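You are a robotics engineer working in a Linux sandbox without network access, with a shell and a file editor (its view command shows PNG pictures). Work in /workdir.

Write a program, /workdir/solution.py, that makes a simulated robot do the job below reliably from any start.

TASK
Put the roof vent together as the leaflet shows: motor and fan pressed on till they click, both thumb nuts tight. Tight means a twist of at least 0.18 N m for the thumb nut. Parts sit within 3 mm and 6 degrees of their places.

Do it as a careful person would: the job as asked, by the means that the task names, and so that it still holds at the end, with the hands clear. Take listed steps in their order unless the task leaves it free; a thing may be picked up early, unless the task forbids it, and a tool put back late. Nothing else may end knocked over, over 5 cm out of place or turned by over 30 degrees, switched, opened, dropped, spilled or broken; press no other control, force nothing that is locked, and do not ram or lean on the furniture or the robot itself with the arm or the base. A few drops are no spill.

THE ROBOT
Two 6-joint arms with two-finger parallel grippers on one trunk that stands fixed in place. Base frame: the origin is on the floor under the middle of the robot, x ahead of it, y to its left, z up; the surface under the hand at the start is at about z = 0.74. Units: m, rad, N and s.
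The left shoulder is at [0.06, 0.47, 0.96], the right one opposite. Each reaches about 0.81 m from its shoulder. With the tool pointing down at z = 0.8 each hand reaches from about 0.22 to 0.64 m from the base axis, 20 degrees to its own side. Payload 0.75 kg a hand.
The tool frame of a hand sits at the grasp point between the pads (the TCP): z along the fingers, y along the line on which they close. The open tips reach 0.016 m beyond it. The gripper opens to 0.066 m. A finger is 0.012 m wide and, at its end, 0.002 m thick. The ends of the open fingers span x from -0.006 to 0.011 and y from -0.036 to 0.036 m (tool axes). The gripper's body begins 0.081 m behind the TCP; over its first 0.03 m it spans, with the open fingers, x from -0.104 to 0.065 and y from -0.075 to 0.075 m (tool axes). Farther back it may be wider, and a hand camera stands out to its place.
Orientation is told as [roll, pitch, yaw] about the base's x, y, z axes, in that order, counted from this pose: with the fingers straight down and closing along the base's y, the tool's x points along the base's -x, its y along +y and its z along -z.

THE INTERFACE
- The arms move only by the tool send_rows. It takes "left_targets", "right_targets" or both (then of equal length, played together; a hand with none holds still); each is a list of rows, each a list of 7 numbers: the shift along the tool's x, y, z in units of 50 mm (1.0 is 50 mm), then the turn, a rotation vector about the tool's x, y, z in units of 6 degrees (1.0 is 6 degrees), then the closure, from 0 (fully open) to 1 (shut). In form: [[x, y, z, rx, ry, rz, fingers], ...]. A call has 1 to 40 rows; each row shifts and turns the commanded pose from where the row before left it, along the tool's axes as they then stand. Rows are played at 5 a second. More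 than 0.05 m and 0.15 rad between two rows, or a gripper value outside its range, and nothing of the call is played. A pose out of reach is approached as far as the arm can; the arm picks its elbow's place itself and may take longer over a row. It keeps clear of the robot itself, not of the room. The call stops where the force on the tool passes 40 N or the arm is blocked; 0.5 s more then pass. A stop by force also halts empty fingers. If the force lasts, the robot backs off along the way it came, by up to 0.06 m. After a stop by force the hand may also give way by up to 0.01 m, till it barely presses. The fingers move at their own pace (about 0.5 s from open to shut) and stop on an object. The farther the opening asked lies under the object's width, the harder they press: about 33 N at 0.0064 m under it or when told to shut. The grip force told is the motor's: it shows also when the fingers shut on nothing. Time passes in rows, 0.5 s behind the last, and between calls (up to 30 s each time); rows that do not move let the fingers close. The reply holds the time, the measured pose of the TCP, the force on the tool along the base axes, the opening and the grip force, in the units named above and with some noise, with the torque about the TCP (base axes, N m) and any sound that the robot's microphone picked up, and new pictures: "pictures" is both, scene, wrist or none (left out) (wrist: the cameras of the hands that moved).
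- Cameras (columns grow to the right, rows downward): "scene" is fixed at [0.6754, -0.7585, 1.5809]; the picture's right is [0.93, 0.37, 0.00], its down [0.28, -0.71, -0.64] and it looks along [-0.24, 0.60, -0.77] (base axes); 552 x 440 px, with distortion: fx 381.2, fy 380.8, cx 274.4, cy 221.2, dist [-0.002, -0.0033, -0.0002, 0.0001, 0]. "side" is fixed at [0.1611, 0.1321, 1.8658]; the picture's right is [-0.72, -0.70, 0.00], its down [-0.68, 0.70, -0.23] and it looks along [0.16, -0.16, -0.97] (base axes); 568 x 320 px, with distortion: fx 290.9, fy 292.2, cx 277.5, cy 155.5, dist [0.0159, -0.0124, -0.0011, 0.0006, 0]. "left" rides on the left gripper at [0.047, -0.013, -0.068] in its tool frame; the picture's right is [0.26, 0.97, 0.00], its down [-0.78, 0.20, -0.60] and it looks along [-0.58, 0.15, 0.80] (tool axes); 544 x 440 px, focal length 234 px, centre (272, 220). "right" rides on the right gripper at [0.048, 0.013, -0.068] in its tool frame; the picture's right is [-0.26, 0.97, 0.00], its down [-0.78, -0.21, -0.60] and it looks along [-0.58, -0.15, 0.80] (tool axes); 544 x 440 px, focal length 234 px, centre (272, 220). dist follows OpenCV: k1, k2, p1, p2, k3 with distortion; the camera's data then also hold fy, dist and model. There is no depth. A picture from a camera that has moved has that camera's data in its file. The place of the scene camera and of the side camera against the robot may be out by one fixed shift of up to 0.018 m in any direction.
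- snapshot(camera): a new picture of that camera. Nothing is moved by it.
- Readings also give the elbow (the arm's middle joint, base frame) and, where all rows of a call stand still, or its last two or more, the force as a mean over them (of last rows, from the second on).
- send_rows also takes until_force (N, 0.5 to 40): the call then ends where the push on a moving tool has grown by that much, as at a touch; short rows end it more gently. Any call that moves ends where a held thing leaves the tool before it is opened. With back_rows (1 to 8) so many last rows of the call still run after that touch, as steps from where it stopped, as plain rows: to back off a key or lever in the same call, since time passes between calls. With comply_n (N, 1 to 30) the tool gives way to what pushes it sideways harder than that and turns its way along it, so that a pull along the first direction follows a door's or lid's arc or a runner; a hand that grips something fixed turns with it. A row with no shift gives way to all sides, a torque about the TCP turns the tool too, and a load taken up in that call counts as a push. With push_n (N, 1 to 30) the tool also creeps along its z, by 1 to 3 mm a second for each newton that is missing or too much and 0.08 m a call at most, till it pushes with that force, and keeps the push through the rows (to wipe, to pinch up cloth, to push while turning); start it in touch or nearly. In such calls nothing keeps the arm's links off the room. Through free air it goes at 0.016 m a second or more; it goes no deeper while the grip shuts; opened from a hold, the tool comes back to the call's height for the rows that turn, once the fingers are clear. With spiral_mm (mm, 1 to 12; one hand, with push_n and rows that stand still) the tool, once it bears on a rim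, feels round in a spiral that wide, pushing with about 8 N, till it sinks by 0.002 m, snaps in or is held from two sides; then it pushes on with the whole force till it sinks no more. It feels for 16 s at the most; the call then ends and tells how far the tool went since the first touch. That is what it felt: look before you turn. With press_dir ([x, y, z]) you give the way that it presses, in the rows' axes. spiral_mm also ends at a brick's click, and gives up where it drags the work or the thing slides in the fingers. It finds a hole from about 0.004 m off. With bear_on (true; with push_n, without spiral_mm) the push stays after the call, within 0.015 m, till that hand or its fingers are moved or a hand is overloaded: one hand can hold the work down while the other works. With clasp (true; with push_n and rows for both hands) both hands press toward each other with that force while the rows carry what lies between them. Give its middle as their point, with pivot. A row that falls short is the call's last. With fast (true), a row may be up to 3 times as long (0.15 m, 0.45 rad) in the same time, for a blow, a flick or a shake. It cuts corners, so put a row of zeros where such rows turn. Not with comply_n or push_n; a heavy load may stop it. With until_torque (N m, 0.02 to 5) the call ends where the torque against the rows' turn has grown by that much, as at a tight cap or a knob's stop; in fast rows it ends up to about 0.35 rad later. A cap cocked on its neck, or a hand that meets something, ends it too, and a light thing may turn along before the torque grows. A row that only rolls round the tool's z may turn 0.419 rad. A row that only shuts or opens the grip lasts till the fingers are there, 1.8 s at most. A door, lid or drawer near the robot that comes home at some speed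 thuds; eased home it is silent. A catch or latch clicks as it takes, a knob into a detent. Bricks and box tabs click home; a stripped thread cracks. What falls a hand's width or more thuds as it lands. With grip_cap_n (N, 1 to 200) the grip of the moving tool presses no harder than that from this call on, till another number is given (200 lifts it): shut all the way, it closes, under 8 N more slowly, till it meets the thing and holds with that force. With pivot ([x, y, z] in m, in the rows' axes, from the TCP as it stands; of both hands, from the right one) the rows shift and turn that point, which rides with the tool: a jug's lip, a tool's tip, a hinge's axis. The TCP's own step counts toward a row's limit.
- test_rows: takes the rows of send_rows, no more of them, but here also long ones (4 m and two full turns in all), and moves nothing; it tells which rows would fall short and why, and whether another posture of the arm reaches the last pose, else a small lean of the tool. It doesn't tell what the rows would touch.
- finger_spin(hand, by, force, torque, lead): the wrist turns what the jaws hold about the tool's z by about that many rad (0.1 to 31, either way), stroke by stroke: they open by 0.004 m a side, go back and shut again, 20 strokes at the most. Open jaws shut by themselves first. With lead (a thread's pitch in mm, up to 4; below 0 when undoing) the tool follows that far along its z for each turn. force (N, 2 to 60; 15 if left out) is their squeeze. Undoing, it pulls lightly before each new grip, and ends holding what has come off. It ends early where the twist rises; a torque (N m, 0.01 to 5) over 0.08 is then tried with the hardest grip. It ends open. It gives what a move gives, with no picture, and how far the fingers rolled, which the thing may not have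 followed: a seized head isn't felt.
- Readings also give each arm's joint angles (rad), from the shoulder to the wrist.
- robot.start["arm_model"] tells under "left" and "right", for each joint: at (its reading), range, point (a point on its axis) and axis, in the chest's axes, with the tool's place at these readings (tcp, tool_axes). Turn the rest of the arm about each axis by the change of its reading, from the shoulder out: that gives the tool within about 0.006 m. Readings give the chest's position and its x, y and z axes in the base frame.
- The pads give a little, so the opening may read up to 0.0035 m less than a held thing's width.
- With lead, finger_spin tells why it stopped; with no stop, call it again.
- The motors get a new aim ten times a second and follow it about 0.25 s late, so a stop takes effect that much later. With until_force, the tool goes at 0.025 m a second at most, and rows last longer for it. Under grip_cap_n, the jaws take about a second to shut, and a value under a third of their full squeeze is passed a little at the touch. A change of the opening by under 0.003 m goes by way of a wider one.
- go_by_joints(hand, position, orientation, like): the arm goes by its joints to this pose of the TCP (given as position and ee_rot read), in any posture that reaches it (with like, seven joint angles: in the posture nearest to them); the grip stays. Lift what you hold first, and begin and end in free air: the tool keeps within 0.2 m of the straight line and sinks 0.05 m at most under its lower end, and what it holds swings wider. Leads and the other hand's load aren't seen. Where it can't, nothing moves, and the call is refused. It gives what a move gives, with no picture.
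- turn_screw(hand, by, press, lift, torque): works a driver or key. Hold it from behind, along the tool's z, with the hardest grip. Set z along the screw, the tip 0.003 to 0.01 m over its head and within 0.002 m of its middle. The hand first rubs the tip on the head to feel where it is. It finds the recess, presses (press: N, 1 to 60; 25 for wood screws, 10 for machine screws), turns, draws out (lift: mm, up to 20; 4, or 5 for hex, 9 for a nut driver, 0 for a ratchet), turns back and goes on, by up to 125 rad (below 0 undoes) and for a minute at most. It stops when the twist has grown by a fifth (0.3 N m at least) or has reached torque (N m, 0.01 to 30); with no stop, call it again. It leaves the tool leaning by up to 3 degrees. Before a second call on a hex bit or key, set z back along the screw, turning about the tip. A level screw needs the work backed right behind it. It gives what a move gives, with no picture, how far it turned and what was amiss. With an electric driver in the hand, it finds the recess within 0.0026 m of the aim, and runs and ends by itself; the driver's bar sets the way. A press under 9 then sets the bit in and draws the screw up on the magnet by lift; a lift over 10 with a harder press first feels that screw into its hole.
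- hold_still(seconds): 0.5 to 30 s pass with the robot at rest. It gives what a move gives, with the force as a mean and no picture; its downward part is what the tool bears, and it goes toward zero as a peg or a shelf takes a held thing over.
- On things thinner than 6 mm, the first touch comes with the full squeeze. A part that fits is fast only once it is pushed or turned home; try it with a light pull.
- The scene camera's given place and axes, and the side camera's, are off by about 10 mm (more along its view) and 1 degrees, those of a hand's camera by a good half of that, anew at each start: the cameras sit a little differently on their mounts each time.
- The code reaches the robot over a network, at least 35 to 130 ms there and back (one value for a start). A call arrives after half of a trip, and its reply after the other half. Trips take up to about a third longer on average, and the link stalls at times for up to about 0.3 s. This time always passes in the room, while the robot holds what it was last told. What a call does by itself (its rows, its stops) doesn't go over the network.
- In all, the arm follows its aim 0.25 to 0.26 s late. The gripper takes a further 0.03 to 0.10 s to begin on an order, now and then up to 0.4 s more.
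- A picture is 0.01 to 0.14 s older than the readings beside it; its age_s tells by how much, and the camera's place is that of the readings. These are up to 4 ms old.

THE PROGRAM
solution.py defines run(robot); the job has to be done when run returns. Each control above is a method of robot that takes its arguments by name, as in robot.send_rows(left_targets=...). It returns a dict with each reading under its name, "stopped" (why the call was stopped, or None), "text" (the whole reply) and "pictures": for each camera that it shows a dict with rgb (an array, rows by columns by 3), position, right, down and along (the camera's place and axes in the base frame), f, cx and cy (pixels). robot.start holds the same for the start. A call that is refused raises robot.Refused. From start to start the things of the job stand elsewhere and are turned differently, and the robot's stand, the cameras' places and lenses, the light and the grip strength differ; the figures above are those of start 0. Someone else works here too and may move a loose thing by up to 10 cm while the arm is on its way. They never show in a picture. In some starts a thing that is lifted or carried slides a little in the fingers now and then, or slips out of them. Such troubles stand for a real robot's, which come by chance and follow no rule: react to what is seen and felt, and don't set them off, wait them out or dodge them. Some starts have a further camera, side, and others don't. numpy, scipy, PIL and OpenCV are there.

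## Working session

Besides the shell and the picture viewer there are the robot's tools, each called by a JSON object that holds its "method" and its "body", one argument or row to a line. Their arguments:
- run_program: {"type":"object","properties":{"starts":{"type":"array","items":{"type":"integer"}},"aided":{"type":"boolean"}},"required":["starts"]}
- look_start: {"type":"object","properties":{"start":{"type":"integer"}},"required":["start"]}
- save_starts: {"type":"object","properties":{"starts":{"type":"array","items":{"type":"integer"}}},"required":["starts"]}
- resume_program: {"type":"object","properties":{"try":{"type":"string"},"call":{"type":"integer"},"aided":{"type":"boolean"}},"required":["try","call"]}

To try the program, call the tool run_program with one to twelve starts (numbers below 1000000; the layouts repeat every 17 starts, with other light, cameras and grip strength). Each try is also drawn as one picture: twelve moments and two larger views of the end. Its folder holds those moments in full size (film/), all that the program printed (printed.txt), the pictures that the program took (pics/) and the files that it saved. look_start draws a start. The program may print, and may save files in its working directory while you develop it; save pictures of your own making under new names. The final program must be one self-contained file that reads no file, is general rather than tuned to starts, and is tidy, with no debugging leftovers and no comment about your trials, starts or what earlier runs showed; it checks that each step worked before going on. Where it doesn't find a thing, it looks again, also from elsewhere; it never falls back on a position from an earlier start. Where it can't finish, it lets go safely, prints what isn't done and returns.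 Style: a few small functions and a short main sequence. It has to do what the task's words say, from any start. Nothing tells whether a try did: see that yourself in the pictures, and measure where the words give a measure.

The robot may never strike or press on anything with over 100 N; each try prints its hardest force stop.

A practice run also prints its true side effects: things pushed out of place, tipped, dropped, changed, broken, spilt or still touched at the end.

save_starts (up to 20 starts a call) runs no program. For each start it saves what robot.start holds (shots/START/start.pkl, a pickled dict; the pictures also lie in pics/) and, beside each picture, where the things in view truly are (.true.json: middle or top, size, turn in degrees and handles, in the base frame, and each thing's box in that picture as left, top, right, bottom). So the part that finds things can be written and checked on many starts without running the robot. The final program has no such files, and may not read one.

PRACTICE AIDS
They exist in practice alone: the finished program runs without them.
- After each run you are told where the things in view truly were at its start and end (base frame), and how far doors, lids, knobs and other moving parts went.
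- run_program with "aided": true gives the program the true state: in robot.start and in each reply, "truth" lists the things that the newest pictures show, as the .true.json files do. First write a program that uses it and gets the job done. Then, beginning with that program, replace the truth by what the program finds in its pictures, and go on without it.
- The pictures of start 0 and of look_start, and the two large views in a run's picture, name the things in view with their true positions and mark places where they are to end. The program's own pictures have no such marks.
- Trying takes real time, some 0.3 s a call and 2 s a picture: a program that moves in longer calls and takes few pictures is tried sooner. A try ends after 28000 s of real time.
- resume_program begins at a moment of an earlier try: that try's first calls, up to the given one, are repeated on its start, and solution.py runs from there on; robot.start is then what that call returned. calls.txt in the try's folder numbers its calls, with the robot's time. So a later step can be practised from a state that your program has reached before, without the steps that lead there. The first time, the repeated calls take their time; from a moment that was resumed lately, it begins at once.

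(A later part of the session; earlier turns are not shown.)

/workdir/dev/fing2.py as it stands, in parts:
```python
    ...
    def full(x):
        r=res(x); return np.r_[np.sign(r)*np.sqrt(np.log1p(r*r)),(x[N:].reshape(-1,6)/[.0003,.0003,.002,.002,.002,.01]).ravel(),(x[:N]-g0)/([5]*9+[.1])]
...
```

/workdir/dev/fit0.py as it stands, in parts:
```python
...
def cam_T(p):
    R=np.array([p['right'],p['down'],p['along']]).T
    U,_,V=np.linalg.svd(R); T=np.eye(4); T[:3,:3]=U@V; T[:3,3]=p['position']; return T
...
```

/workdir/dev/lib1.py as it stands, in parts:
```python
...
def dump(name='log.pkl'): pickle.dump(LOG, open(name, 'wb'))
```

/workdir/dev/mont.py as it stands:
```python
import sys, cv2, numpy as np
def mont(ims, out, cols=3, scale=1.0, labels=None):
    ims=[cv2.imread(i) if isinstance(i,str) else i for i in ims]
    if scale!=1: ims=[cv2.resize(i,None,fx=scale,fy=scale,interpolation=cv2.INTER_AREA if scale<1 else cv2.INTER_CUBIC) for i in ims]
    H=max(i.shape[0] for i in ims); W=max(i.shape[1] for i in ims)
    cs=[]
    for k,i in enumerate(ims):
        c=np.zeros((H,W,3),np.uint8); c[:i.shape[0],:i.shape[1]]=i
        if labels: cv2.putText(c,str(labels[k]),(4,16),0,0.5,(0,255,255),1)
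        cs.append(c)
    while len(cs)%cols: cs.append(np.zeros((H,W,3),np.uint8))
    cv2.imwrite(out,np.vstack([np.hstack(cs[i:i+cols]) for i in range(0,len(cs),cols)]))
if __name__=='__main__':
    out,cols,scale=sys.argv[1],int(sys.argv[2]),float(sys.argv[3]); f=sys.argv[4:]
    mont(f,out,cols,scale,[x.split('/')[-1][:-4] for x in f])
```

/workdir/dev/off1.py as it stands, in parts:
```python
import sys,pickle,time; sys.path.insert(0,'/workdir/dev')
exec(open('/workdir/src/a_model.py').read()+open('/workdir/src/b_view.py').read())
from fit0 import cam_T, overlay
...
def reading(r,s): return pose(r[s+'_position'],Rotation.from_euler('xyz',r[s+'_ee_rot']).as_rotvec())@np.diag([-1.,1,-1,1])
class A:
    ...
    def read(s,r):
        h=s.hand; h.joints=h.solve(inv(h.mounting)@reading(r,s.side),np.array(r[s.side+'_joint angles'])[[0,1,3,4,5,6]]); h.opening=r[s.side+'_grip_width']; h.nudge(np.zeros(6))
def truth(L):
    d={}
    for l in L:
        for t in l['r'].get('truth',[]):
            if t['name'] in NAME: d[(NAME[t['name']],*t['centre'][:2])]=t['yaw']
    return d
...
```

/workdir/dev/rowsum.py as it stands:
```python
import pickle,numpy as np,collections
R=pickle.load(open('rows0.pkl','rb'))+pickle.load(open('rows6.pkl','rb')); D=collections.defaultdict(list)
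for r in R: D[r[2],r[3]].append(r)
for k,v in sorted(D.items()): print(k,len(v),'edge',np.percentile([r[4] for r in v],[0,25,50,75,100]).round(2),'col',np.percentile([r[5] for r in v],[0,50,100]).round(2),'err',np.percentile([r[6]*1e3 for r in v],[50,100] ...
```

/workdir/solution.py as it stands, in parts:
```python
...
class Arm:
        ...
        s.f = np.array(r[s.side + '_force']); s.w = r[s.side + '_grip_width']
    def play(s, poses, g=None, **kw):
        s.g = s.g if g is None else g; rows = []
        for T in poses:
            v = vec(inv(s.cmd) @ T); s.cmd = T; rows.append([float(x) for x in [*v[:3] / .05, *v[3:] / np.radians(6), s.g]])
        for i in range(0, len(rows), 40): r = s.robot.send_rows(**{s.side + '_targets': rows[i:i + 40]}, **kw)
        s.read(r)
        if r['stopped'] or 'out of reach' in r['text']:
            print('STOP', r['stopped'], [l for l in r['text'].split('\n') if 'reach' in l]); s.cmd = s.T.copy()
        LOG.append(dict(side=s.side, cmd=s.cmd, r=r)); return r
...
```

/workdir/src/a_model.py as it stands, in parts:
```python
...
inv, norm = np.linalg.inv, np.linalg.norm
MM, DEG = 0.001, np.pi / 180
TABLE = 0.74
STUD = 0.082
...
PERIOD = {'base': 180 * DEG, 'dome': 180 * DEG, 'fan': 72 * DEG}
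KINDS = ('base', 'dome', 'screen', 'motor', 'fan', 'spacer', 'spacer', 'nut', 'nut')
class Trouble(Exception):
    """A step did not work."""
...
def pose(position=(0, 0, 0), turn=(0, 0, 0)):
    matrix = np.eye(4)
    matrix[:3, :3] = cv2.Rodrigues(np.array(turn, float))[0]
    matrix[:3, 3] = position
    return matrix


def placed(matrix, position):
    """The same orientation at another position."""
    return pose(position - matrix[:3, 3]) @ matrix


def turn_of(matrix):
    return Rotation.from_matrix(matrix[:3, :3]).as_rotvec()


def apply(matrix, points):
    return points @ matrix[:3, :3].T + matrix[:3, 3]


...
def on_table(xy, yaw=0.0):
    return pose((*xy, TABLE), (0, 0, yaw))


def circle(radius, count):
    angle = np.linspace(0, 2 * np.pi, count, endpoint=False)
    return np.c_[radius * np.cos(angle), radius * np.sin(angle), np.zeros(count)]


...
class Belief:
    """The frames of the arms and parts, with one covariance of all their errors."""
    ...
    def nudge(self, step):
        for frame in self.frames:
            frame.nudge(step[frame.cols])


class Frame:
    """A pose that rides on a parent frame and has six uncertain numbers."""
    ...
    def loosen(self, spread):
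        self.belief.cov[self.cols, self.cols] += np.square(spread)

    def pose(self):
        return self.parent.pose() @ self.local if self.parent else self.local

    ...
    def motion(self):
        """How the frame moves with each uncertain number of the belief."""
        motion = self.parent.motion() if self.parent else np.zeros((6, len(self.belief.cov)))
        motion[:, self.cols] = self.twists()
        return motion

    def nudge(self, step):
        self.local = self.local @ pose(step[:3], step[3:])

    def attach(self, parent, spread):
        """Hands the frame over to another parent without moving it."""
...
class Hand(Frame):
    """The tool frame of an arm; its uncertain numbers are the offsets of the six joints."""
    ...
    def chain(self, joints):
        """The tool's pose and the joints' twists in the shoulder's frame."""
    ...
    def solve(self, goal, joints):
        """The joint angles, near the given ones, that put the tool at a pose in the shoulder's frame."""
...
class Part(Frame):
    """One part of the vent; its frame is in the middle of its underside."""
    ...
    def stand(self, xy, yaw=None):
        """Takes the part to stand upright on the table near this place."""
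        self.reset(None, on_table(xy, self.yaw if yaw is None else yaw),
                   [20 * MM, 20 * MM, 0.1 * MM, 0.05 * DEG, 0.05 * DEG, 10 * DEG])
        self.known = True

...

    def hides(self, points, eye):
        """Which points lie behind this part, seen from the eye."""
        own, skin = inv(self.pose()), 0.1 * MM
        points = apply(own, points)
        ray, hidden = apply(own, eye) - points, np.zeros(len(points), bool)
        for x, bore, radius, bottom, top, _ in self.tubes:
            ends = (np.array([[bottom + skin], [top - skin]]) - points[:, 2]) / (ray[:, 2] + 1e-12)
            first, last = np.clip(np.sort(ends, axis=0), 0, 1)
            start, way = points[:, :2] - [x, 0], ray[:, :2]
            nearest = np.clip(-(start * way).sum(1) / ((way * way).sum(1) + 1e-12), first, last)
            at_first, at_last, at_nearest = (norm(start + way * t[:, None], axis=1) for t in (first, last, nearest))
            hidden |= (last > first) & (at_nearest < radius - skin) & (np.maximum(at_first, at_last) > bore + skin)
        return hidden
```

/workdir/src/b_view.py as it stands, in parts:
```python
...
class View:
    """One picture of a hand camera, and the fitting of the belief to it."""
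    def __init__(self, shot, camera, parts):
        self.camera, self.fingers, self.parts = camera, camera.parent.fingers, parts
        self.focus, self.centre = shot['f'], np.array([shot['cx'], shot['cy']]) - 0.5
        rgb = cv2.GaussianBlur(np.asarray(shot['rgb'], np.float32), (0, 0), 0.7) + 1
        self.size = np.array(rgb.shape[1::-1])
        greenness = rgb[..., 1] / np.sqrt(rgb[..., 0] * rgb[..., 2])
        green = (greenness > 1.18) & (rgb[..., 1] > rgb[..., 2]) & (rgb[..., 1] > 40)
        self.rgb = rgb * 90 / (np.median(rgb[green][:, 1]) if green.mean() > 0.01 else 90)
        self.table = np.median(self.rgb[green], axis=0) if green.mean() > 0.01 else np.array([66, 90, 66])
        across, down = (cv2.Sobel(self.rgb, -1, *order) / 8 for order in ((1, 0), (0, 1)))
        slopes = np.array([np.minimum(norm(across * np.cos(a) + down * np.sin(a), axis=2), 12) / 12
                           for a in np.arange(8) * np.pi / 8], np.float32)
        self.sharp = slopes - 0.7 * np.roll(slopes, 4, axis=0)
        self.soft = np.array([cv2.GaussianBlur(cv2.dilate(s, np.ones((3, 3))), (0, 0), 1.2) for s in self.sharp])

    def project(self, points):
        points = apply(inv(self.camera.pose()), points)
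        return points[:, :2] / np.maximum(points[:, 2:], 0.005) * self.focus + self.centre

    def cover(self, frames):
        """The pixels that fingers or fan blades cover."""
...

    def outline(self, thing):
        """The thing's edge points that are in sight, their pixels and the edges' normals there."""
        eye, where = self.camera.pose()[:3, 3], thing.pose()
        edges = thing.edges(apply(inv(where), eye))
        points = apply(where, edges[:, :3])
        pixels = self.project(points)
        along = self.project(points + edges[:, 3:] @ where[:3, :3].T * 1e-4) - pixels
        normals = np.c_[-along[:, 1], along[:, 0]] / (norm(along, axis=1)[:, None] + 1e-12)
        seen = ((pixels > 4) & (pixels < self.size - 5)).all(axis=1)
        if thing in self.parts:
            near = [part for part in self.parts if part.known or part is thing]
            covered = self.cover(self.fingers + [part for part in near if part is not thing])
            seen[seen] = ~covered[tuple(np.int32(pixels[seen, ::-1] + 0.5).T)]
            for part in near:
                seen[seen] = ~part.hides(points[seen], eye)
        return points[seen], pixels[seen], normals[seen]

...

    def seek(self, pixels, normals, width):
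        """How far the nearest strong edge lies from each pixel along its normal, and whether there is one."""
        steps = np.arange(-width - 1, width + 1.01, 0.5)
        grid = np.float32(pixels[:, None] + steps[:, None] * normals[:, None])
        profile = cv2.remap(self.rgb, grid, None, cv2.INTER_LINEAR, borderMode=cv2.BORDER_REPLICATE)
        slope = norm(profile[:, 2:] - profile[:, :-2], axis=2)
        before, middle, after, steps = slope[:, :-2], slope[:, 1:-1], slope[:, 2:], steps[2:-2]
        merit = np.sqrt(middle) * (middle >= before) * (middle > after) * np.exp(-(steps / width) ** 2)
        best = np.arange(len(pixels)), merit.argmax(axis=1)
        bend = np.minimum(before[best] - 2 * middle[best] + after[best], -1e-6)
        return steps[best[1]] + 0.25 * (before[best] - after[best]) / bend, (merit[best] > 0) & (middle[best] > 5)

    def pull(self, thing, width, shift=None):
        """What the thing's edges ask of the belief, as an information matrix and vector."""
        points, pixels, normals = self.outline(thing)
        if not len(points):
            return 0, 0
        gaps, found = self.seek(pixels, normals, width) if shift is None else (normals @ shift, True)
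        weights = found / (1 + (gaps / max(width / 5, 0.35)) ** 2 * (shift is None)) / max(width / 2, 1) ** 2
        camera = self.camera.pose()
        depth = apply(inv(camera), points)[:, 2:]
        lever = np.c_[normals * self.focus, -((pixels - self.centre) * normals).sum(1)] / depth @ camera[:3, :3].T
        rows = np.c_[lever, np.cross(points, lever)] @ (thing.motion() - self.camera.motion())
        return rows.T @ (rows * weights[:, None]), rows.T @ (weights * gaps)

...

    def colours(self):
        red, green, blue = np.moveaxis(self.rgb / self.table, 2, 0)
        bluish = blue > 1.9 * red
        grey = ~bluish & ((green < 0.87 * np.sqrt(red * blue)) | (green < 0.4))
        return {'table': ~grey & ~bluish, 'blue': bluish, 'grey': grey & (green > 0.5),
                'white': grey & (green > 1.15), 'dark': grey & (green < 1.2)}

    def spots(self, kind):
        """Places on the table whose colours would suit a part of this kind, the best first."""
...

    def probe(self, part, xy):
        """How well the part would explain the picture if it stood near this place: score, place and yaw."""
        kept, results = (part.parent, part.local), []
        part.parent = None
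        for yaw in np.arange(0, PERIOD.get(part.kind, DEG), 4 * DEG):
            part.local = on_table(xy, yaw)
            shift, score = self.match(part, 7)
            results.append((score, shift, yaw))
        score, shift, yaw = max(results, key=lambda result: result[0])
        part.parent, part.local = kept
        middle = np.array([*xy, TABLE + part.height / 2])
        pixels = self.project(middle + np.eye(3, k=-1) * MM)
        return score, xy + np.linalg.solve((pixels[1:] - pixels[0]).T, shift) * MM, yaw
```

```bash
cd /workdir/src && python3 - <<'EOF'
s=open('a_model.py').read()
s=s.replace('''    def hides(self, points, eye):
        """Which points lie behind this part, seen from the eye."""
        own, skin = inv(self.pose()), 0.1 * MM
''','''    def hides(self, where, points, eye):
        """Which points lie behind this part if it has that pose, seen from the eye."""
        own, skin = inv(where), 0.1 * MM
''')
open('a_model.py','w').write(s)
s=open('b_view.py').read()
a=s.index("    def outline("); b=s.index("    def seek(")
s=s[:a]+'''    def outline(self, thing, where):
        """The edge points that are in sight if the thing has that pose, their pixels and the edges' normals."""
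        eye = self.camera.pose()[:3, 3]
        edges = thing.edges(apply(inv(where), eye))
        points = apply(where, edges[:, :3])
        pixels = self.project(points)
        along = self.project(points + edges[:, 3:] @ where[:3, :3].T * 1e-4) - pixels
        normals = np.c_[-along[:, 1], along[:, 0]] / (norm(along, axis=1)[:, None] + 1e-12)
        seen = ((pixels > 4) & (pixels < self.size - 5)).all(axis=1)
        if thing in self.parts:
            others = [part for part in self.parts if part.known and part is not thing]
            seen[seen] = ~self.cover(self.fingers + others)[tuple(np.int32(pixels[seen, ::-1] + 0.5).T)]
            for part in [thing] + others:
                seen[seen] = ~part.hides(where if part is thing else part.pose(), points[seen], eye)
        return points[seen], pixels[seen], normals[seen]

    def match(self, thing, where, reach):
        """The score and pose of the thing where, up to reach pixels from that pose, it suits the picture best."""
        points, pixels, normals = self.outline(thing, where)
        if not len(points):
            return 0, where
        slopes = np.pad(self.slopes, ((0, 0), (reach, reach), (reach, reach)))
        bins = np.int32(np.round(np.arctan2(normals[:, 1], normals[:, 0]) * 8 / np.pi)) % 8
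        scores = np.zeros((2 * reach + 1, 2 * reach + 1))
        for (u, v), k in zip(np.int32(pixels + 0.5), bins):
            scores += slopes[k, v:v + 2 * reach + 1, u:u + 2 * reach + 1]
        shift = np.array(np.unravel_index(scores.argmax(), scores.shape)[::-1]) - reach
        rates = [(self.project(points + axis * MM) - pixels).mean(axis=0) for axis in where[:3, :2].T]
        slide = np.linalg.lstsq(np.transpose(rates), shift, rcond=0.01)[0] * MM
        return scores.max() / (len(points) + 8), where @ pose((*slide, 0))

    def search(self, part, where, reach, turn=np.pi):
        """Like match, but a part that is not round is also tried turned by up to that angle."""
        where = self.match(part, where, reach)[1]
        turn = min(turn, PERIOD.get(part.kind, 0) / 2)
        tries = [self.match(part, where @ pose(turn=(0, 0, angle)), 14 if turn > 20 * DEG else 4)
                 for angle in np.linspace(-turn, turn, 1 + 2 * int(turn / (3 * DEG)))]
        return self.match(part, max(tries, key=lambda found: found[0])[1], 3)

'''+s[b:]
a=s.index("    def pull("); b=s.index("    def colours(")
s=s[:a]+'''    def pull(self, thing, width, seen=None):
        """What the picture's edges, or else the pose it was seen in, ask of the belief about the thing."""
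        points, pixels, normals = self.outline(thing, thing.pose() if seen is None else seen)
        if not len(points):
            return 0, 0
        if seen is None:
            gaps, found = self.seek(pixels, normals, width)
            weights = found / (1 + (gaps / max(width / 5, 0.35)) ** 2) / max(width / 2, 1) ** 2
        else:
            goals, points = pixels, apply(thing.pose() @ inv(seen), points)
            pixels = self.project(points)
            gaps, weights = ((goals - pixels) * normals).sum(1), np.full(len(points), 1 / width ** 2)
        camera = self.camera.pose()
        depth = apply(inv(camera), points)[:, 2:]
        lever = np.c_[normals * self.focus, -((pixels - self.centre) * normals).sum(1)] / depth @ camera[:3, :3].T
        rows = np.c_[lever, np.cross(points, lever)] @ (thing.motion() - self.camera.motion())
        return rows.T @ (rows * weights[:, None]), rows.T @ (weights * gaps)

    def fit(self, sightings):
        """Corrects the belief until the things, from the poses they were seen in, lie on the picture's edges."""
        belief, camera = self.camera.belief, self.camera.pose()
        prior, total = inv(belief.cov), np.zeros(len(belief.cov))
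        for k, width in enumerate((8, 8, 5, 4, 3, 2, 2, 1.5, 1.5)):
            moved = self.camera.pose() @ inv(camera)
            pulls = [self.pull(thing, width, moved @ seen if k < 2 else None) for thing, seen in sightings.items()]
            information = prior + sum(pull[0] for pull in pulls)
            step = np.linalg.solve(information, sum(pull[1] for pull in pulls) - prior @ total)
            belief.nudge(step)
            total += step
        cov = inv(information)
        belief.cov = (cov + cov.T) / 2

'''+s[b:]
s=s[:s.index("\n    def probe(")]
s=s.replace("""        self.sharp = slopes - 0.7 * np.roll(slopes, 4, axis=0)
        self.soft = np.array([cv2.GaussianBlur(cv2.dilate(s, np.ones((3, 3))), (0, 0), 1.2) for s in self.sharp])
""","""        self.slopes = np.array([cv2.GaussianBlur(cv2.dilate(slope, np.ones((3, 3))), (0, 0), 1.2)
                                for slope in slopes - 0.7 * np.roll(slopes, 4, axis=0)])
""")
open('b_view.py','w').write(s)
EOF
cd ../dev && cat > off3.py <<'EOF'
from off1 import *
rows=[]
def resid(v,t):
    P,uv,n=v.outline(t,t.pose()); g,f=v.seek(uv,n,2); return np.median(abs(g[f]))
for S in sys.argv[1:]:
    L=pickle.load(open(f'/workdir/runs/008_start{S}/log.pkl','rb')); st=L[0]['r']; tr=truth(L)
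    b=Belief(15); arms={s:A(b,st,s) for s in('left','right')}; parts=[Part(b,k) for k in KINDS]; ims=[]; base=parts[0]; n=0; t0=time.time(); out=[]
    for l in L[1:]:
        s=l['side']; p=l['r']['pictures'].get(s)
        if p is None: continue
        a=arms[s]; a.read(l['r']); v=View(p,a.camera,parts); a.hand.loosen([4e-4]*6)
        if n%9<2: v.fit({f:v.match(f,f.pose(),45 if n%9==0 else 3)[1] for f in a.hand.fingers})
        if not base.known:
            sc,w=max([v.search(base,on_table(x[:2]),10) for x in v.spots('base')[:2]],key=lambda r:r[0]); base.stand(w[:2,3],turn_of(w)[2]); out.append('first %.2f'%sc)
        if len(v.outline(base,base.pose())[0])>100:
            sc,w=v.search(base,base.pose(),60 if n%9<3 else 20,15*DEG); d=inv(base.pose())@w; v.fit({base:w}); out.append('%d:%d,%d/%.2f/%.2f'%(n,norm(d[:2,3])*1e3,turn_of(d)[2]/DEG,sc,resid(v,base)))
        if n%9>=2:
          for part in [parts[i] for i in (1,2,3,4,5,7)]:
            for x in v.spots(part.kind)[:6]:
                if norm(x[:2]-base.xy)<.1 or x[2]<.3: continue
                sc,w=v.search(part,on_table(x[:2]),10); xy=w[:2,3]; d,k=min((norm(xy-np.array(k[1:])),k) for k in tr)
                rows.append((S,n,part.kind,k[0] if d<.03 else '-',sc,x[2],d,*xy,norm(np.r_[xy,TABLE]-a.camera.pose()[:3,3])))
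        n+=1
    print(S,' '.join(out),base.xy,round(base.yaw/DEG),[(k,y) for k,y in tr.items() if k[0]=='base'],round(time.time()-t0))
    print('   ',np.degrees(arms['left'].hand.offsets).round(1),np.degrees(arms['right'].hand.offsets).round(1))
pickle.dump(rows,open('rows%s.pkl'%sys.argv[1],'wb'))
EOF
export OMP_NUM_THREADS=1; python3 off3.py 0 2 3 5 > /tmp/o1 & OMP_NUM_THREADS=1 python3 off3.py 6 8 11 14 > /tmp/o2; wait; cat /tmp/o1 /tmp/o2; python3 rowsum.py
```

```text
0 first 0.76 0:0,0/0.76/0.20 1:1,0/0.83/0.20 2:1,0/0.84/0.22 3:3,0/0.84/0.28 4:0,0/0.84/0.17 5:0,0/0.85/0.19 7:1,0/0.78/0.25 9:13,0/0.80/0.31 10:2,0/0.84/0.25 11:0,0/0.82/0.28 12:1,0/0.83/0.37 13:1,0/0.82/0.26 14:0,0/0.84/0.25 [0.504 0.003] 80 [(('base', 0.505, 0.007), -100.0)] 8
    [-0.8  0.   0.   4.2 -1.1 -0.7] [-0.4  0.2  0.1  0.3  0.7 -1.6]
2 first 0.78 0:0,0/0.78/0.18 1:1,0/0.85/0.17 2:0,0/0.86/0.16 3:0,0/0.84/0.15 4:0,0/0.84/0.16 5:0,3/0.85/0.16 7:1,0/0.82/0.21 9:10,0/0.82/0.16 10:2,0/0.84/0.20 11:0,0/0.82/0.21 12:0,0/0.82/0.21 13:0,0/0.82/0.17 14:1,-3/0.84/0.16 [0.475 0.089] 84 [(('base', 0.474, 0.087), 84.0)] 7
    [ 0.9  0.3  0.2 -3.2 -1.  -0.6] [-0.6  0.1 -0.7  2.1  0.6 -0.7]
3 first 0.81 0:0,0/0.81/0.18 1:4,0/0.82/0.23 2:2,0/0.82/0.26 3:2,0/0.82/0.31 4:1,0/0.83/0.20 5:1,3/0.83/0.18 9:9,-3/0.82/0.20 10:0,0/0.83/0.24 11:0,0/0.86/0.23 12:1,0/0.83/0.24 13:2,0/0.84/0.21 [ 0.451 -0.05 ] -89 [(('base', 0.452, -0.05), -89.0)] 7
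    [-0.6  0.4 -0.2  0.9  2.  -3.2] [ 1.   0.1  0.6 -2.1 -1.2 -1. ]
5 first 0.81 0:0,0/0.81/0.16 1:1,0/0.83/0.18 2:0,0/0.84/0.22 3:0,0/0.82/0.24 4:0,0/0.81/0.16 5:1,0/0.85/0.14 9:17,3/0.75/0.27 10:2,0/0.82/0.21 11:1,0/0.85/0.23 12:1,0/0.82/0.29 13:2,0/0.84/0.21 14:1,0/0.84/0.22 [ 0.52  -0.016] 15 [(('base', 0.519, -0.019), -165.0)] 7
    [ 1.   0.2 -0.2 -4.6  1.1  0.1] [ 1.9  0.4 -0.2 -5.3 -1.   4.8]
6 first 0.80 0:0,0/0.80/0.16 1:2,0/0.83/0.18 2:0,0/0.86/0.17 3:0,0/0.83/0.17 4:1,0/0.85/0.15 5:0,0/0.86/0.12 7:1,0/0.83/0.26 9:2,-3/0.82/0.14 10:1,0/0.83/0.20 11:0,0/0.84/0.25 12:3,0/0.84/0.18 13:0,0/0.84/0.16 14:0,-7/0.84/0.20 [0.478 0.098] 90 [(('base', 0.475, 0.1), -90.0)] 8
    [ 0.4 -0.1  0.2 -1.2 -1.6  1. ] [ 0.4  0.3 -0.1 -2.3 -0.3 -3. ]
8 first 0.82 0:0,0/0.82/0.19 1:1,0/0.84/0.17 2:0,0/0.84/0.26 3:0,0/0.83/0.24 4:2,0/0.82/0.19 5:1,0/0.84/0.24 9:22,-7/0.79/0.16 10:3,0/0.82/0.22 11:0,0/0.86/0.20 12:2,0/0.83/0.19 13:2,0/0.84/0.15 14:0,0/0.86/0.15 [ 0.553 -0.025] -6 [(('base', 0.549, -0.025), 174.0)] 8
    [-0.2 -0.2  0.1  0.  -0.7 -1.4] [ 0.2  0.6 -0.9 -0.8  0.2 -7. ]
11 first 0.82 0:0,0/0.82/0.27 1:4,0/0.83/0.25 2:0,0/0.84/0.25 3:3,0/0.81/0.36 4:1,0/0.82/0.26 5:0,0/0.84/0.25 7:2,0/0.84/0.20 9:67,-3/0.65/0.47 10:5,0/0.80/0.55 11:1,0/0.82/0.32 12:6,0/0.84/0.30 14:1,0/0.84/0.33 [0.571 0.074] 12 [(('base', 0.575, 0.073), 12.0)] 8
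    [ 0.3  0.7  0.4 -1.8 -0.1  4.7] [ 0.2  0.2  0.4 -2.1  3.2 -2.1]
14 first 0.84 0:0,0/0.84/0.18 1:2,0/0.84/0.15 2:0,0/0.83/0.19 3:1,0/0.84/0.14 4:0,0/0.84/0.17 5:1,7/0.83/0.15 9:10,0/0.83/0.16 10:1,0/0.85/0.18 11:0,0/0.84/0.20 12:2,0/0.84/0.19 13:1,0/0.84/0.15 14:0,0/0.85/0.16 [0.473 0.047] 87 [(('base', 0.474, 0.048), -93.0)] 8
    [ 0.7  0.2  0.4 -1.6 -0.7  2.5] [-0.9  0.   0.5  1.9  0.7 -2. ]
('dome', '-') 20 edge [0.48 0.51 0.53 0.55 0.62] col [0.3  0.33 0.4 ] err 
('dome', 'dome') 42 edge [0.6  0.78 0.8  0.82 0.84] col [0.34 0.65 1.  ] err [ 3. 26.]
('fan', 'fan') 29 edge [0.44 0.76 0.78 0.8  0.82] col [0.3  0.53 0.94] err [ 4. 10.]
('motor', '-') 287 edge [0.16 0.25 0.38 0.43 0.69] col [0.3  0.41 0.7 ] err 
('motor', 'dome') 1 edge [0.53 0.53 0.53 0.53 0.53] col [0.39 0.39 0.39] err 
('motor', 'motor') 21 edge [0.67 0.73 0.76 0.8  0.82] col [0.47 0.76 0.96] err [ 4. 13.]
('motor', 'nut') 2 edge [0.42 0.43 0.44 0.45 0.46] col [0.34 0.36 0.37] err 
('motor', 'screen') 12 edge [0.34 0.51 0.58 0.64 0.7 ] col [0.4  0.43 0.52] err 
('nut', '-') 105 edge [0.18 0.29 0.38 0.5  0.62] col [0.3  0.35 0.7 ] err 
('nut', 'motor') 11 edge [0.48 0.51 0.55 0.58 0.61] col [0.49 0.85 0.94] err 
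('nut', 'nut') 59 edge [0.64 0.72 0.74 0.75 0.76] col [0.35 0.85 0.95] err [ 3. 12.]
('nut', 'screen') 2 edge [0.27 0.37 0.47 0.57 0.67] col [0.31 0.32 0.32] err 
('nut', 'spacer') 49 edge [0.29 0.41 0.48 0.52 0.63] col [0.4  0.67 0.78] err 
('screen', '-') 17 edge [0.49 0.52 0.55 0.57 0.63] col [0.32 0.37 0.49] err 
('screen', 'screen') 47 edge [0.68 0.78 0.82 0.83 0.86] col [0.3  0.84 0.98] err [ 3. 10.]
('spacer', '-') 306 edge [0.   0.22 0.36 0.44 0.69] col [0.3  0.37 0.99] err 
('spacer', 'motor') 11 edge [0.38 0.42 0.45 0.47 0.52] col [0.55 0.82 1.  ] err 
('spacer', 'nut') 50 edge [0.31 0.4  0.46 0.5  0.56] col [0.34 0.95 0.99] err 
('spacer', 'screen') 30 edge [0.27 0.38 0.43 0.49 0.65] col [0.36 0.4  0.45] err 
('spacer', 'spacer') 54 edge [0.64 0.73 0.75 0.78 0.8 ] col [0.35 0.8  0.92] err [ 3. 15.]
```

```bash
cd /workdir/src && cat > c_arm.py <<'EOF'


# ---------------------------------------------------------------- moving

DOWN = np.diag([-1.0, 1, -1, 1])
REACH = 0.582
WRIST = np.array([0, 0, -0.2])


class Arm:
    """One arm with its hand and camera. Goals are true poses; the aim is what the robot was told."""

    def __init__(self, robot, side, belief):
        self.robot, self.side, self.sign = robot, side, 1 if side == 'left' else -1
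        self.hand = Hand(belief, robot.start['arm_model'][side], np.array(robot.start['chest position']))
        self.shoulder = self.hand.mounting[:3, 3]
        self.note(robot.start)
        shot = robot.start['pictures'][side]
        camera = pose(shot['position'], turn_of(np.transpose([shot['right'], shot['down'], shot['along']])))
        self.camera = Frame(belief, self.hand, inv(self.reading) @ camera, [5 * MM] * 3 + [0.6 * DEG] * 3)
        self.aim, self.lag, self.closure, self.doubt = self.reading, np.zeros(6), 0.0, 1.0

    def note(self, reply):
        """Takes over the readings of a reply."""
        hand, side = self.hand, self.side
        turn = Rotation.from_euler('xyz', reply[side + '_ee_rot']).as_rotvec()
        self.reply, self.reading = reply, pose(reply[side + '_position'], turn) @ DOWN
        hand.joints = hand.solve(inv(hand.mounting) @ self.reading, np.delete(reply[side + '_joint angles'], 2))
        hand.opening = reply[side + '_grip_width']
        hand.nudge(np.zeros(6))

    def tool(self, point, twist=0.0, lean=0.0):
        """The tool at a point, leaning away from the shoulder and twisted about its own axis."""
        heading = np.arctan2(*(point - self.shoulder)[1::-1])
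        return pose(point, (0, 0, heading)) @ pose(turn=(0, -lean, 0)) @ pose(turn=(0, 0, twist)) @ DOWN

    def stretch(self, goal):
        """The share of the arm's reach that a pose takes."""
        return norm(apply(goal, WRIST) - self.hand.parent.pose()[:3, 3]) / REACH

    def lean_for(self, *points):
        """The least lean with which the tool reaches all these points."""
        for lean in np.arange(0, 50, 2) * DEG:
            if all(self.stretch(self.tool(point, lean=lean)) <= 1 for point in points):
                return lean
        return np.inf

    def joints_for(self, goal):
        """The joint readings at which the tool truly has that pose."""
        hand = self.hand
        start = hand.solve(inv(hand.mounting) @ self.tool(apply(goal, WRIST) + WRIST + self.pull_in(goal)), hand.zero)
        joints = hand.solve(inv(hand.parent.pose()) @ goal, start) - hand.offsets
        return (joints + np.pi) % (2 * np.pi) - np.pi

    def pull_in(self, goal):
        return np.zeros(3)

    def play(self, aims, **options):
        """Sends the rows that lead through these aims."""
        rows = []
        for aim in aims:
            step, self.aim = inv(self.aim) @ aim, aim
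            rows.append([*map(float, step[:3, 3] / 0.05), *map(float, turn_of(step) / (6 * DEG)), self.closure])
        for first in range(0, len(rows), 40):
            self.note(self.robot.send_rows(**{self.side + '_targets': rows[first:first + 40]}, **options))
            if self.reply['stopped'] or 'out of reach' in self.reply['text']:
                self.aim = self.reading
                return False
        return True

    def path(self, goal, speed):
        """Aims along a straight line to the goal, with the tool turning as the joints would turn it."""
        hand = self.hand
        first, last = hand.solve(inv(hand.mounting) @ self.aim, hand.joints), self.joints_for(goal) + self.lag
        begin, end = self.aim, hand.mounting @ hand.chain(last)[0]
        turn = max(norm(turn_of(inv(begin) @ end)), np.abs(last - first)[[3, 5]].sum() / 1.5)
        count = int(max(norm(end[:3, 3] - begin[:3, 3]) * 5 / speed, turn / 0.09)) + 1
        return [placed(hand.chain(first + share * (last - first))[0], begin[:3, 3] + share * (end - begin)[:3, 3])
                for share in np.arange(1, count + 1) / count]

    def move(self, goal, speed=0.2, **options):
        return self.play(self.path(goal, speed), **options)

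    def settle(self, goal, within=1 * MM, tries=5):
        """Moves to the goal and corrects the aim until the soft joints have got the tool there."""
        for _ in range(tries):
            self.move(goal, 0.1)
            miss = inv(self.hand.pose()) @ goal
            print('  settle', (miss[:3, 3] / MM).round(1), (turn_of(miss) / DEG).round(1), (self.lag * 1e3).round())  # DEV
            if norm(miss[:3, 3]) < within and norm(turn_of(miss)) < 0.8 * DEG:
                return
            self.lag += np.clip(self.joints_for(goal) - self.hand.joints, -0.03, 0.03)

    def jump(self, goal):
        """Goes by the joints, which also makes the aim known exactly."""
        self.aim = goal
        turn = Rotation.from_matrix((goal @ DOWN)[:3, :3]).as_euler('xyz')
        self.note(self.robot.go_by_joints(hand=self.side, position=goal[:3, 3].tolist(), orientation=turn.tolist()))

    def grip(self, opening):
        self.closure = float(np.clip(1 - opening / 0.066, 0, 1))
        self.play([self.aim] * 2)
EOF
python3 - <<'EOF'
s=open('c_arm.py').read()
a=s.index("        start = hand.solve(inv(hand.mounting) @ self.tool(apply"); b=s.index("    def play(")
s=s[:a]+'''        start = hand.joints.copy()
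        start[5] += turn_of(inv(hand.pose()) @ goal)[2] * np.sign(hand.axes[5] @ hand.tool[:3, 2])
        joints = hand.solve(inv(hand.parent.pose()) @ goal, start) - hand.offsets
        return (joints + np.pi) % (2 * np.pi) - np.pi

'''+s[b:]
open('c_arm.py','w').write(s)
EOF
cat > d_job.py <<'EOF'


# ---------------------------------------------------------------- the job

SITE = np.array([0.35, 0.0])
CLEAR = TABLE + 0.15
# Where a part is gripped: height of the tool point above its underside, and its width there.
GRIPS = {'base': (0.054, 0.019), 'dome': (0.050, 0.0273), 'screen': (0.0235, 0.0334), 'motor': (0.028, 0.0354),
         'fan': (0.031, 0.0204), 'spacer': (0.037, 0.0185), 'nut': (0.0215, 0.0266)}
# The hand as boxes in the tool frame: x from and to, half width, z from and to (mm). The first two open with it.
BOXES = np.array([[-8, 13, 10, -5, 17], [-25, 28, 30, -81, -5], [25, 72, 40, -111, -52], [-104, 65, 75, -200, -81]])


def up(height):
    return pose((0, 0, height))


class Job:
    def __init__(self, robot):
        self.robot, self.belief = robot, Belief(6 + len(KINDS))
        self.arms = [Arm(robot, side, self.belief) for side in ('left', 'right')]
        self.parts = [Part(self.belief, kind) for kind in KINDS]
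        self.base = self.parts[0]

    # ---- looking

    def view(self, arm):
        reply = self.robot.snapshot(camera=arm.side)
        arm.note(reply)
        arm.hand.loosen([0.02 * DEG + arm.doubt * 0.5 * DEG] * 6)
        arm.camera.loosen(arm.doubt * np.array([MM] * 3 + [0.2 * DEG] * 3))
        return View(reply['pictures'][arm.side], arm.camera, self.parts)

    def travel(self, arm, goal, floor=CLEAR):
        """Goes to the goal above everything that stands on the table."""
        here = arm.hand.pose()
        for other in self.arms:
            if other is not arm and other.hand.pose()[1, 3] * other.sign < 0.4:
                self.park(other)
        aims = []
        for end in (here, goal):
            if end[2, 3] < floor - 5 * MM:
                arm.move(up(floor - end[2, 3]) @ end)
        arm.move(goal)

    def park(self, arm):
        here = arm.hand.pose()
        if here[2, 3] < CLEAR:
            arm.move(up(CLEAR - here[2, 3]) @ here)
        arm.move(arm.tool(np.array([0.28, 0.47 * arm.sign, 1.0])))

    def look(self, arm, xy, distance, twist=0.0, lean=0.0):
        """A view with that place on the table in the middle of the picture's free half."""
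        spot = np.array([*xy, TABLE])
        sight = apply(arm.camera.local, distance * np.array([0, -0.39, 0.92]))
        for lean in lean + np.arange(0, 60, 5) * DEG:
            goal = arm.tool(spot, twist, lean) @ pose(-sight)
            if arm.stretch(goal) < 0.98:
                break
        self.travel(arm, goal)
        return self.view(arm)

    def sight(self, view, part, reach, turn=9 * DEG):
        """The pose in which the view shows the part near its believed pose, or None."""
        score, seen = view.search(part, part.pose(), reach, turn)
        print('  sight', part.kind, round(score, 2), ((inv(part.pose()) @ seen)[:2, 3] / MM).round(1))  # DEV
        return seen if score > 0.6 else None

    def candidates(self, view, part):
        """Where the view may show this part standing on the table: (merit, pose)."""
        spots = [spot for spot in view.spots(part.kind)[:5] if spot[2] > 0.35]
        found = [(view.search(part, on_table(spot[:2]), 10), spot[2]) for spot in spots]
        return [(score + 0.2 * colour, seen) for (score, seen), colour in found if score > 0.62]

    def calibrate(self, arm):
        """Learns where the arm and its camera truly are from the fingers and from views of the base."""
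        base = self.base
        for xy in [base.xy] * base.known + [(0.5, 0.05), (0.45, 0.2), (0.45, -0.1), (0.35, 0.05), (0.6, 0.05)]:
            view = self.look(arm, xy, 0.38, lean=15 * DEG)
            view.fit({finger: view.match(finger, finger.pose(), 45)[1] for finger in arm.hand.fingers})
            found = self.candidates(view, base)
            if found:
                break
        else:
            raise Trouble('the base is not to be seen')
        seen = max(found, key=lambda candidate: candidate[0])[1]
        if not base.known:
            base.stand(seen[:2, 3], turn_of(seen)[2])
        for distance, twist, lean in ((0.33, 0, 10), (0.27, 45, 10), (0.27, -40, 20), (0.24, 10, 0), (0.3, 80, 30)):
            view = self.look(arm, seen[:2, 3], distance, twist * DEG * arm.sign, lean * DEG)
            score, seen = view.search(base, placed(base.pose(), seen[:3, 3]), 40, 15 * DEG)
            print('  calibrate', round(score, 2), ((inv(base.pose()) @ seen)[:2, 3] / MM).round(1))  # DEV
            if score > 0.6:
                view.fit({base: seen, **{f: view.match(f, f.pose(), 3)[1] for f in arm.hand.fingers}})
                arm.doubt *= 0.3
            seen = base.pose()

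    def survey(self):
        """Looks the table over for the parts whose place is not known."""
        missing, found = [part for part in self.parts if not part.known], []
        for arm in self.arms[::-1]:
            for x, y, lean in ((0.33, 0.13, 0), (0.5, 0.16, 10), (0.65, 0.15, 25), (0.62, 0.45, 20), (0.36, 0.43, -10)):
                view = self.look(arm, (x, y * arm.sign), 0.36, lean=lean * DEG)
                for kind in {part.kind for part in missing}:
                    part = next(part for part in missing if part.kind == kind)
                    found += [(*candidate, kind) for candidate in self.candidates(view, part)]
        for merit, seen, kind in sorted(found, key=lambda candidate: -candidate[0]):
            part = next((part for part in missing if part.kind == kind and not part.known), None)
            if part and self.room(seen[:2, 3], part) > -12 * MM:
                part.stand(seen[:2, 3], turn_of(seen)[2])
                print('  found', kind, round(merit, 2), part.xy.round(3))  # DEV

    def room(self, xy, part):
        """The gap that the part would have to its neighbours at that place."""
        return min(norm(other.xy - xy) - other.radius - part.radius
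                   for other in self.parts if other.known and other is not part)

    # ---- handling

    def clearance(self, goal, opening, but):
        """The gap between the hand at that pose and the other parts."""
        rims = [apply(part.pose(), circle(radius, 24) + [x, 0, top]) for part in self.parts
                if part.known and part is not but for x, _, radius, _, top, _ in part.tubes]
        x, y, z = apply(inv(goal), np.vstack(rims)).T
        boxes = BOXES * MM + np.outer([1, 1, 0, 0], [0, 0, opening / 2, 0, 0])
        return min(norm(np.maximum([np.maximum(x0 - x, x - x1), abs(y) - half, np.maximum(z0 - z, z - z1)], 0),
                        axis=0).min() for x0, x1, half, z0, z1 in boxes)

    def grip_point(self, arm, part):
        points = apply(part.pose(), np.array([[side * STUD * (part is self.base), 0, GRIPS[part.kind][0]]
                                              for side in (-1, 1)]))
        return min(points, key=lambda point: norm(point - arm.shoulder))

    def pick(self, arm, part, lean=0.0):
        opening = GRIPS[part.kind][1] + 0.022
        point = self.grip_point(arm, part)
        twists = np.array([0] if lean else range(-90, 91, 15)) * DEG
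        twist = max(twists, key=lambda t: min(self.clearance(arm.tool(point, t, lean), opening, part), 0.015) - abs(t) * MM)
        arm.closure = 1 - opening / 0.066
        for height in (0.08, 0.025, 0):
            goal = arm.tool(self.grip_point(arm, part), twist, lean) @ pose((-2 * MM * (part.kind != 'nut'), 0, -height))
            if height > 0.05:
                self.travel(arm, goal)
                part.stand(part.xy)
            arm.settle(goal, 1 * MM + height / 10)
            view = self.view(arm)
            seen = self.sight(view, part, 25 if height > 0.05 else 8)
            if seen is None:
                raise Trouble('not seen')
            view.fit({part: seen})
            shot(view, [part], 'pick')  # DEV
        arm.grip(0)
        print('  width', arm.hand.opening)  # DEV
        part.attach(arm.hand, [1 * MM] * 3 + [2 * DEG] * 3)
        self.check(arm, part)

    def check(self, arm, part):
        view = self.view(arm)
        part.loosen([1 * MM] * 3 + [2 * DEG] * 3)
        seen = self.sight(view, part, 8)
        if seen is not None:
            view.fit({part: seen})
        shot(view, [part], 'held')  # DEV
        held = inv(part.local)  # DEV
        print('  held', (held[:3, 3] / MM).round(1), (held[:2, 2] / DEG).round(1), 'z', round((part.pose()[2, 3] - TABLE) / MM, 1))  # DEV

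    def release(self, arm, part):
        arm.grip(GRIPS[part.kind][1] + 0.022)
        part.stand(part.xy)
        arm.move(arm.hand.pose() @ up(-0.06))

    def relay(self, arm, part, xy):
        """Sets the part down at another place."""
        point = self.grip_point(arm, part)
        lean = arm.lean_for(point, np.r_[xy, point[2]], point + [0, 0, 0.08])
        self.pick(arm, part, lean)
        turn = np.arctan2(*(xy - arm.shoulder[:2])[::-1]) - np.arctan2(*(part.xy - arm.shoulder[:2])[::-1])
        goal = on_table(xy, part.yaw + turn)
        self.travel(arm, up(0.02) @ goal @ inv(part.local), CLEAR)
        self.check(arm, part)
        arm.settle(up(0.006) @ goal @ inv(part.local), 2 * MM)
        arm.move(up(-0.004) @ goal @ inv(part.local), 0.03)
        self.check(arm, part)
        self.release(arm, part)

    def drag_base(self):
        base = self.base
        arm = min(self.arms, key=lambda arm: norm(self.grip_point(arm, base) - arm.shoulder))
        point = self.grip_point(arm, base)
        self.pick(arm, base, arm.lean_for(point, point + [0, 0, 0.08]))
        start, yaw, held = base.xy, base.yaw, inv(base.local)
        turn = arm.sign * np.pi / 2 - np.arctan2(*(point[:2] - start)[::-1])
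        turn = (turn + np.pi) % (2 * np.pi) - np.pi
        for share in np.arange(1, 5) / 4:
            arm.move(on_table(start + share * (SITE - start), yaw + share * turn) @ held, 0.06)
            print('  drag', arm.reply[arm.side + '_force'], arm.hand.opening)  # DEV
        self.check(arm, base)
        self.release(arm, base)
EOF
cat > z_dev.py <<'EOF'


# ---- development harness (not part of the final program)
import pickle, time, re
np.set_printoptions(suppress=True, linewidth=170)
LOG = []
class Logged:
    def __init__(s, robot): s._r = robot; s.start = robot.start; s.Refused = robot.Refused; s.keep('start', {}, robot.start); s.truth = robot.start.get('truth')
    def keep(s, name, kw, r):
        r = dict(r); r['pictures'] = {k: dict(p, rgb=cv2.imencode('.png', np.asarray(p['rgb']))[1]) for k, p in r.get('pictures', {}).items()}
        LOG.append((name, kw, r))
    def __getattr__(s, name):
        def call(**kw):
            r = getattr(s._r, name)(**kw); s.keep(name, kw, r)
            if r.get('truth'): s.truth = r['truth']
            ex = [l for l in r['text'].split('\n') if l and not re.match(r'(left|right)[_ ](pos|ee|force|mean|ft|grip|finger|elbow|joint)|chest|time|pic|truth', l)]
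            if ex: print('#%d %s:' % (len(LOG) - 1, name), ' | '.join(ex)[:400])
            return r
        return call
def shot(view, things, tag):
    k = len(LOG) - 1; p = list(LOG[k][2]['pictures'].values())[0]; im = cv2.imdecode(p['rgb'], 1)[..., ::-1] if p['rgb'].ndim < 3 else p['rgb'][..., ::-1]
    im = cv2.resize(np.uint8(255 * (im / 255.) ** .7), None, fx=2, fy=2, interpolation=cv2.INTER_CUBIC)
    for t in things:
        for u, v in (view.outline(t, t.pose())[1] + .5) * 2 - .5: cv2.circle(im, (int(u * 16), int(v * 16)), 14, (0, 0, 255), -1, cv2.LINE_AA, 4)
    cv2.imwrite('o%03d_%s_%s.jpg' % (k, tag, things[0].kind), im)
def true_of(robot, name): return [(t['centre'], t['yaw'], t['tilt'], t['foot_top_z']) for t in robot.truth or [] if t['name'].endswith(name)]
def run(robot):
    try: main(Logged(robot))
    finally: pickle.dump(LOG, open('log.pkl', 'wb'))
EOF
cat > ../dev/x1.py <<'EOF'

def main(robot):
    job = Job(robot)
    for arm in job.arms: arm.jump(arm.tool(np.array([0.28, 0.47 * arm.sign, 1.0])))
    for arm in job.arms: job.calibrate(arm)
    job.survey()
    base = job.base
    for part in job.parts[1:]:
        t = np.clip((part.xy - base.xy) @ (SITE - base.xy) / norm(SITE - base.xy) ** 2, 0, 1)
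        if norm(part.xy - (base.xy + t * (SITE - base.xy))) < part.radius + .115:
            arm = job.arms[int(part.xy[1] < 0)]
            xy = max([np.array([x, y * arm.sign]) for x in (.3, .35, .4) for y in (.2, .25, .3, .35, .4)], key=lambda xy: min(job.room(xy, part), .06) - .01 * abs(xy[1]))
            print('relay', part.kind, part.xy, xy); job.relay(arm, part, xy)
    job.drag_base()
    for arm in job.arms: job.park(arm)
EOF
cat > ../mk.sh <<'EOF'
#!/bin/bash
# mk.sh dev/xN.py : build an experiment
cd /workdir; cat src/a_model.py src/b_view.py src/c_arm.py src/d_job.py src/z_dev.py $1 > solution.py; python3 -m py_compile solution.py
EOF
chmod +x ../mk.sh; ../mk.sh dev/x1.py; python3 - <<'EOF'
import pickle
L=pickle.load(open('/workdir/runs/003_start12/log.pkl','rb'))
print(L[3]['r']['text'])
EOF
grep -n snapshot /workdir/dev/e*.py | head -3
```

```text
time_s: 6.3
left_position: [0.5431, 0.1888, 0.8916]
left_ee_rot: [0.012, 0.021, -0.002]
left_force: [7.4, -4.4, -0.2]
left_mean force: [7.9, -4.62, -0.51]
left_ft_torque: [0.05, 0.04, 0.03]
left_grip_width: 0.066
left_finger_force: 0.1
left_joint angles: [0.527, 0.852, 0.0, 0.792, 0.0, 1.524, 0.524]
left_elbow: [0.2891, 0.3372, 1.113]
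right_position: [0.3022, -0.4004, 1.0496]
right_ee_rot: [0.011, 0.003, 0.0]
right_force: [2.6, 1.2, 1.8]
right_mean force: [2.37, 1.49, 1.04]
right_ft_torque: [-0.03, 0.02, -0.04]
right_grip_width: 0.066
right_finger_force: 0.0
right_joint angles: [0.271, -0.353, 0.0, 1.967, 0.012, 1.529, 0.271]
right_elbow: [0.014, -0.4831, 1.262]
left joints allow a turn about the tool's z of: [3.491, -2.443]
chest position: [0.0001, -0.0001, 0.9601]
chest axes: [[1.0, 0.0, 0.0], [0.0, 1.0, 0.0], [0.0, 0.0, 1.0]]
```

{"method": "run_program", "body": {
  "starts": [5],
  "aided": true
}}

```text
start 5: the program crashed; ended at 6 s after 4 calls; force stops 0; side effects: none; picture: runs/009_start5/film.png
truly, at the start (base frame, m): vent base middle [0.519, -0.019, 0.794], turned -165.0 degrees; fly screen middle [0.438, 0.193, 0.749], turned -88.0 degrees; vent dome middle [0.457, -0.359, 0.765], turned 1.0 degrees; spacer middle [0.296, 0.159, 0.76], turned 115.0 degrees; spacer middle [0.287, -0.288, 0.76], turned -175.0 degrees; fan motor middle [0.337, 0.033, 0.76], turned 142.0 degrees; fan middle [0.384, 0.355, 0.753], turned 59.0 degrees; thumb nut middle [0.356, -0.093, 0.747], turned -136.0 degrees; thumb nut middle [0.315, -0.146, 0.747], turned -150.0 degrees
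truly, at the end (base frame, m): vent base middle [0.519, -0.019, 0.794], turned -165.0 degrees; fly screen middle [0.438, 0.193, 0.749], turned -88.0 degrees; vent dome middle [0.457, -0.359, 0.765], turned 1.0 degrees; spacer middle [0.296, 0.159, 0.76], turned 115.0 degrees; spacer middle [0.287, -0.288, 0.76], turned -175.0 degrees; fan motor middle [0.337, 0.033, 0.76], turned 142.0 degrees; fan middle [0.384, 0.355, 0.753], turned 59.0 degrees; thumb nut middle [0.356, -0.093, 0.747], turned -136.0 degrees; thumb nut middle [0.315, -0.146, 0.747], turned -150.0 degrees; leaflet middle [0.782, 0.003, 0.873], turned -83.0 degrees
#4 snapshot: taken
Traceback (most recent call last):
  File "solution.py", line 721, in run
    try: main(Logged(robot))
         ~~~~^^^^^^^^^^^^^^^
  File "solution.py", line 727, in main
    for arm in job.arms: job.calibrate(arm)
                         ~~~~~~~~~~~~~^^^^^
  File "solution.py", line 574, in calibrate
    view = self.look(arm, xy, 0.38, lean=15 * DEG)
  File "solution.py", line 556, in look
    return self.view(arm)
           ~~~~~~~~~^^^^^
  File "solution.py", line 524, in view
    arm.note(reply)
    ~~~~~~~~^^^^^^^
  File "solution.py", line 421, in note
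    turn = Rotation.from_euler('xyz', reply[side + '_ee_rot']).as_rotvec()
                                      ~~~~~^^^^^^^^^^^^^^^^^^
KeyError: 'left_ee_rot'
```

```bash
cd /workdir/dev && python3 - <<'EOF'
from off1 import *
L=pickle.load(open('/workdir/runs/007_start7/log.pkl','rb'))
for s in('left','right'):
    C=[inv(reading(l['r'],s))@cam_T(l['r']['pictures'][s]) for l in L if s in l['r']['pictures']]
    e=np.array([np.r_[(inv(C[0])@c)[:3,3]*1e3,turn_of(inv(C[0])@c)*1e3] for c in C]); print(e.mean(0),e.std(0),abs(e).max(0))
L=pickle.load(open('/workdir/runs/009_start5/log.pkl','rb'))
print(L[-1][2].keys(), {k:v for k,v in L[-1][2]['pictures']['left'].items() if k!='rgb'})
EOF
cd ../src && python3 - <<'EOF'
s=open('c_arm.py').read()
s=s.replace("""        shot = robot.start['pictures'][side]
        camera = pose(shot['position'], turn_of(np.transpose([shot['right'], shot['down'], shot['along']])))
        self.camera = Frame(belief, self.hand, inv(self.reading) @ camera, [5 * MM] * 3 + [0.6 * DEG] * 3)
""","""        self.bracket = inv(self.reading) @ camera_of(robot.start['pictures'][side])
        self.camera = Frame(belief, self.hand, self.bracket, [5 * MM] * 3 + [0.6 * DEG] * 3)
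""")
a=s.index("        hand, side = self.hand, self.side\n        turn ="); b=s.index("    def tool(")
s=s[:a]+'''        hand, side = self.hand, self.side
        self.reply, hand.opening = reply, reply[side + '_grip_width']
        hand.joints = np.delete(reply[side + '_joint angles'], 2)
        turn = Rotation.from_euler('xyz', reply[side + '_ee_rot']).as_rotvec()
        self.read(pose(reply[side + '_position'], turn) @ DOWN)

    def read(self, reading):
        hand, self.reading = self.hand, reading
        hand.joints = hand.solve(inv(hand.mounting) @ reading, hand.joints)
        hand.nudge(np.zeros(6))

    def snapshot(self):
        shot = self.robot.snapshot(camera=self.side)['pictures'][self.side]
        self.read(camera_of(shot) @ inv(self.bracket))
        return shot

'''+s[b:]
s=s.replace('''class Arm:''','''def camera_of(shot):
    return pose(shot['position'], turn_of(np.transpose([shot['right'], shot['down'], shot['along']])))


class Arm:''')
open('c_arm.py','w').write(s)
s=open('d_job.py').read()
s=s.replace("""        reply = self.robot.snapshot(camera=arm.side)
        arm.note(reply)
""","").replace("View(reply['pictures'][arm.side], arm.camera","View(arm.snapshot(), arm.camera")
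open('d_job.py','w').write(s)
s=open('z_dev.py').read()
s=s.replace("chest|time|pic|truth","chest|time|pic|truth|taken")
open('z_dev.py','w').write(s)
EOF
../mk.sh dev/x1.py
```

```text
[-0.521 -0.579 -0.571  0.213  0.522 -1.056] [0.569 0.628 0.68  0.59  0.781 0.644] [1.821 1.52  1.721 1.279 2.131 2.345]
[-0.163 -0.226 -0.081  0.085  1.148  0.737] [0.354 0.197 0.197 0.745 0.782 0.534] [1.101 0.615 0.501 1.681 3.104 1.636]
dict_keys(['stopped', 'text', 'taken', 'truth', 'pictures']) {'position': array([0.355, 0.162, 1.066]), 'right': array([ 0.478,  0.876, -0.06 ]), 'down': array([ 0.591, -0.27 ,  0.76 ]), 'along': array([ 0.649, -0.398, -0.648]), 'f': 233.9, 'cx': 272.0, 'cy': 220.0, 'age_s': 0.117}
```

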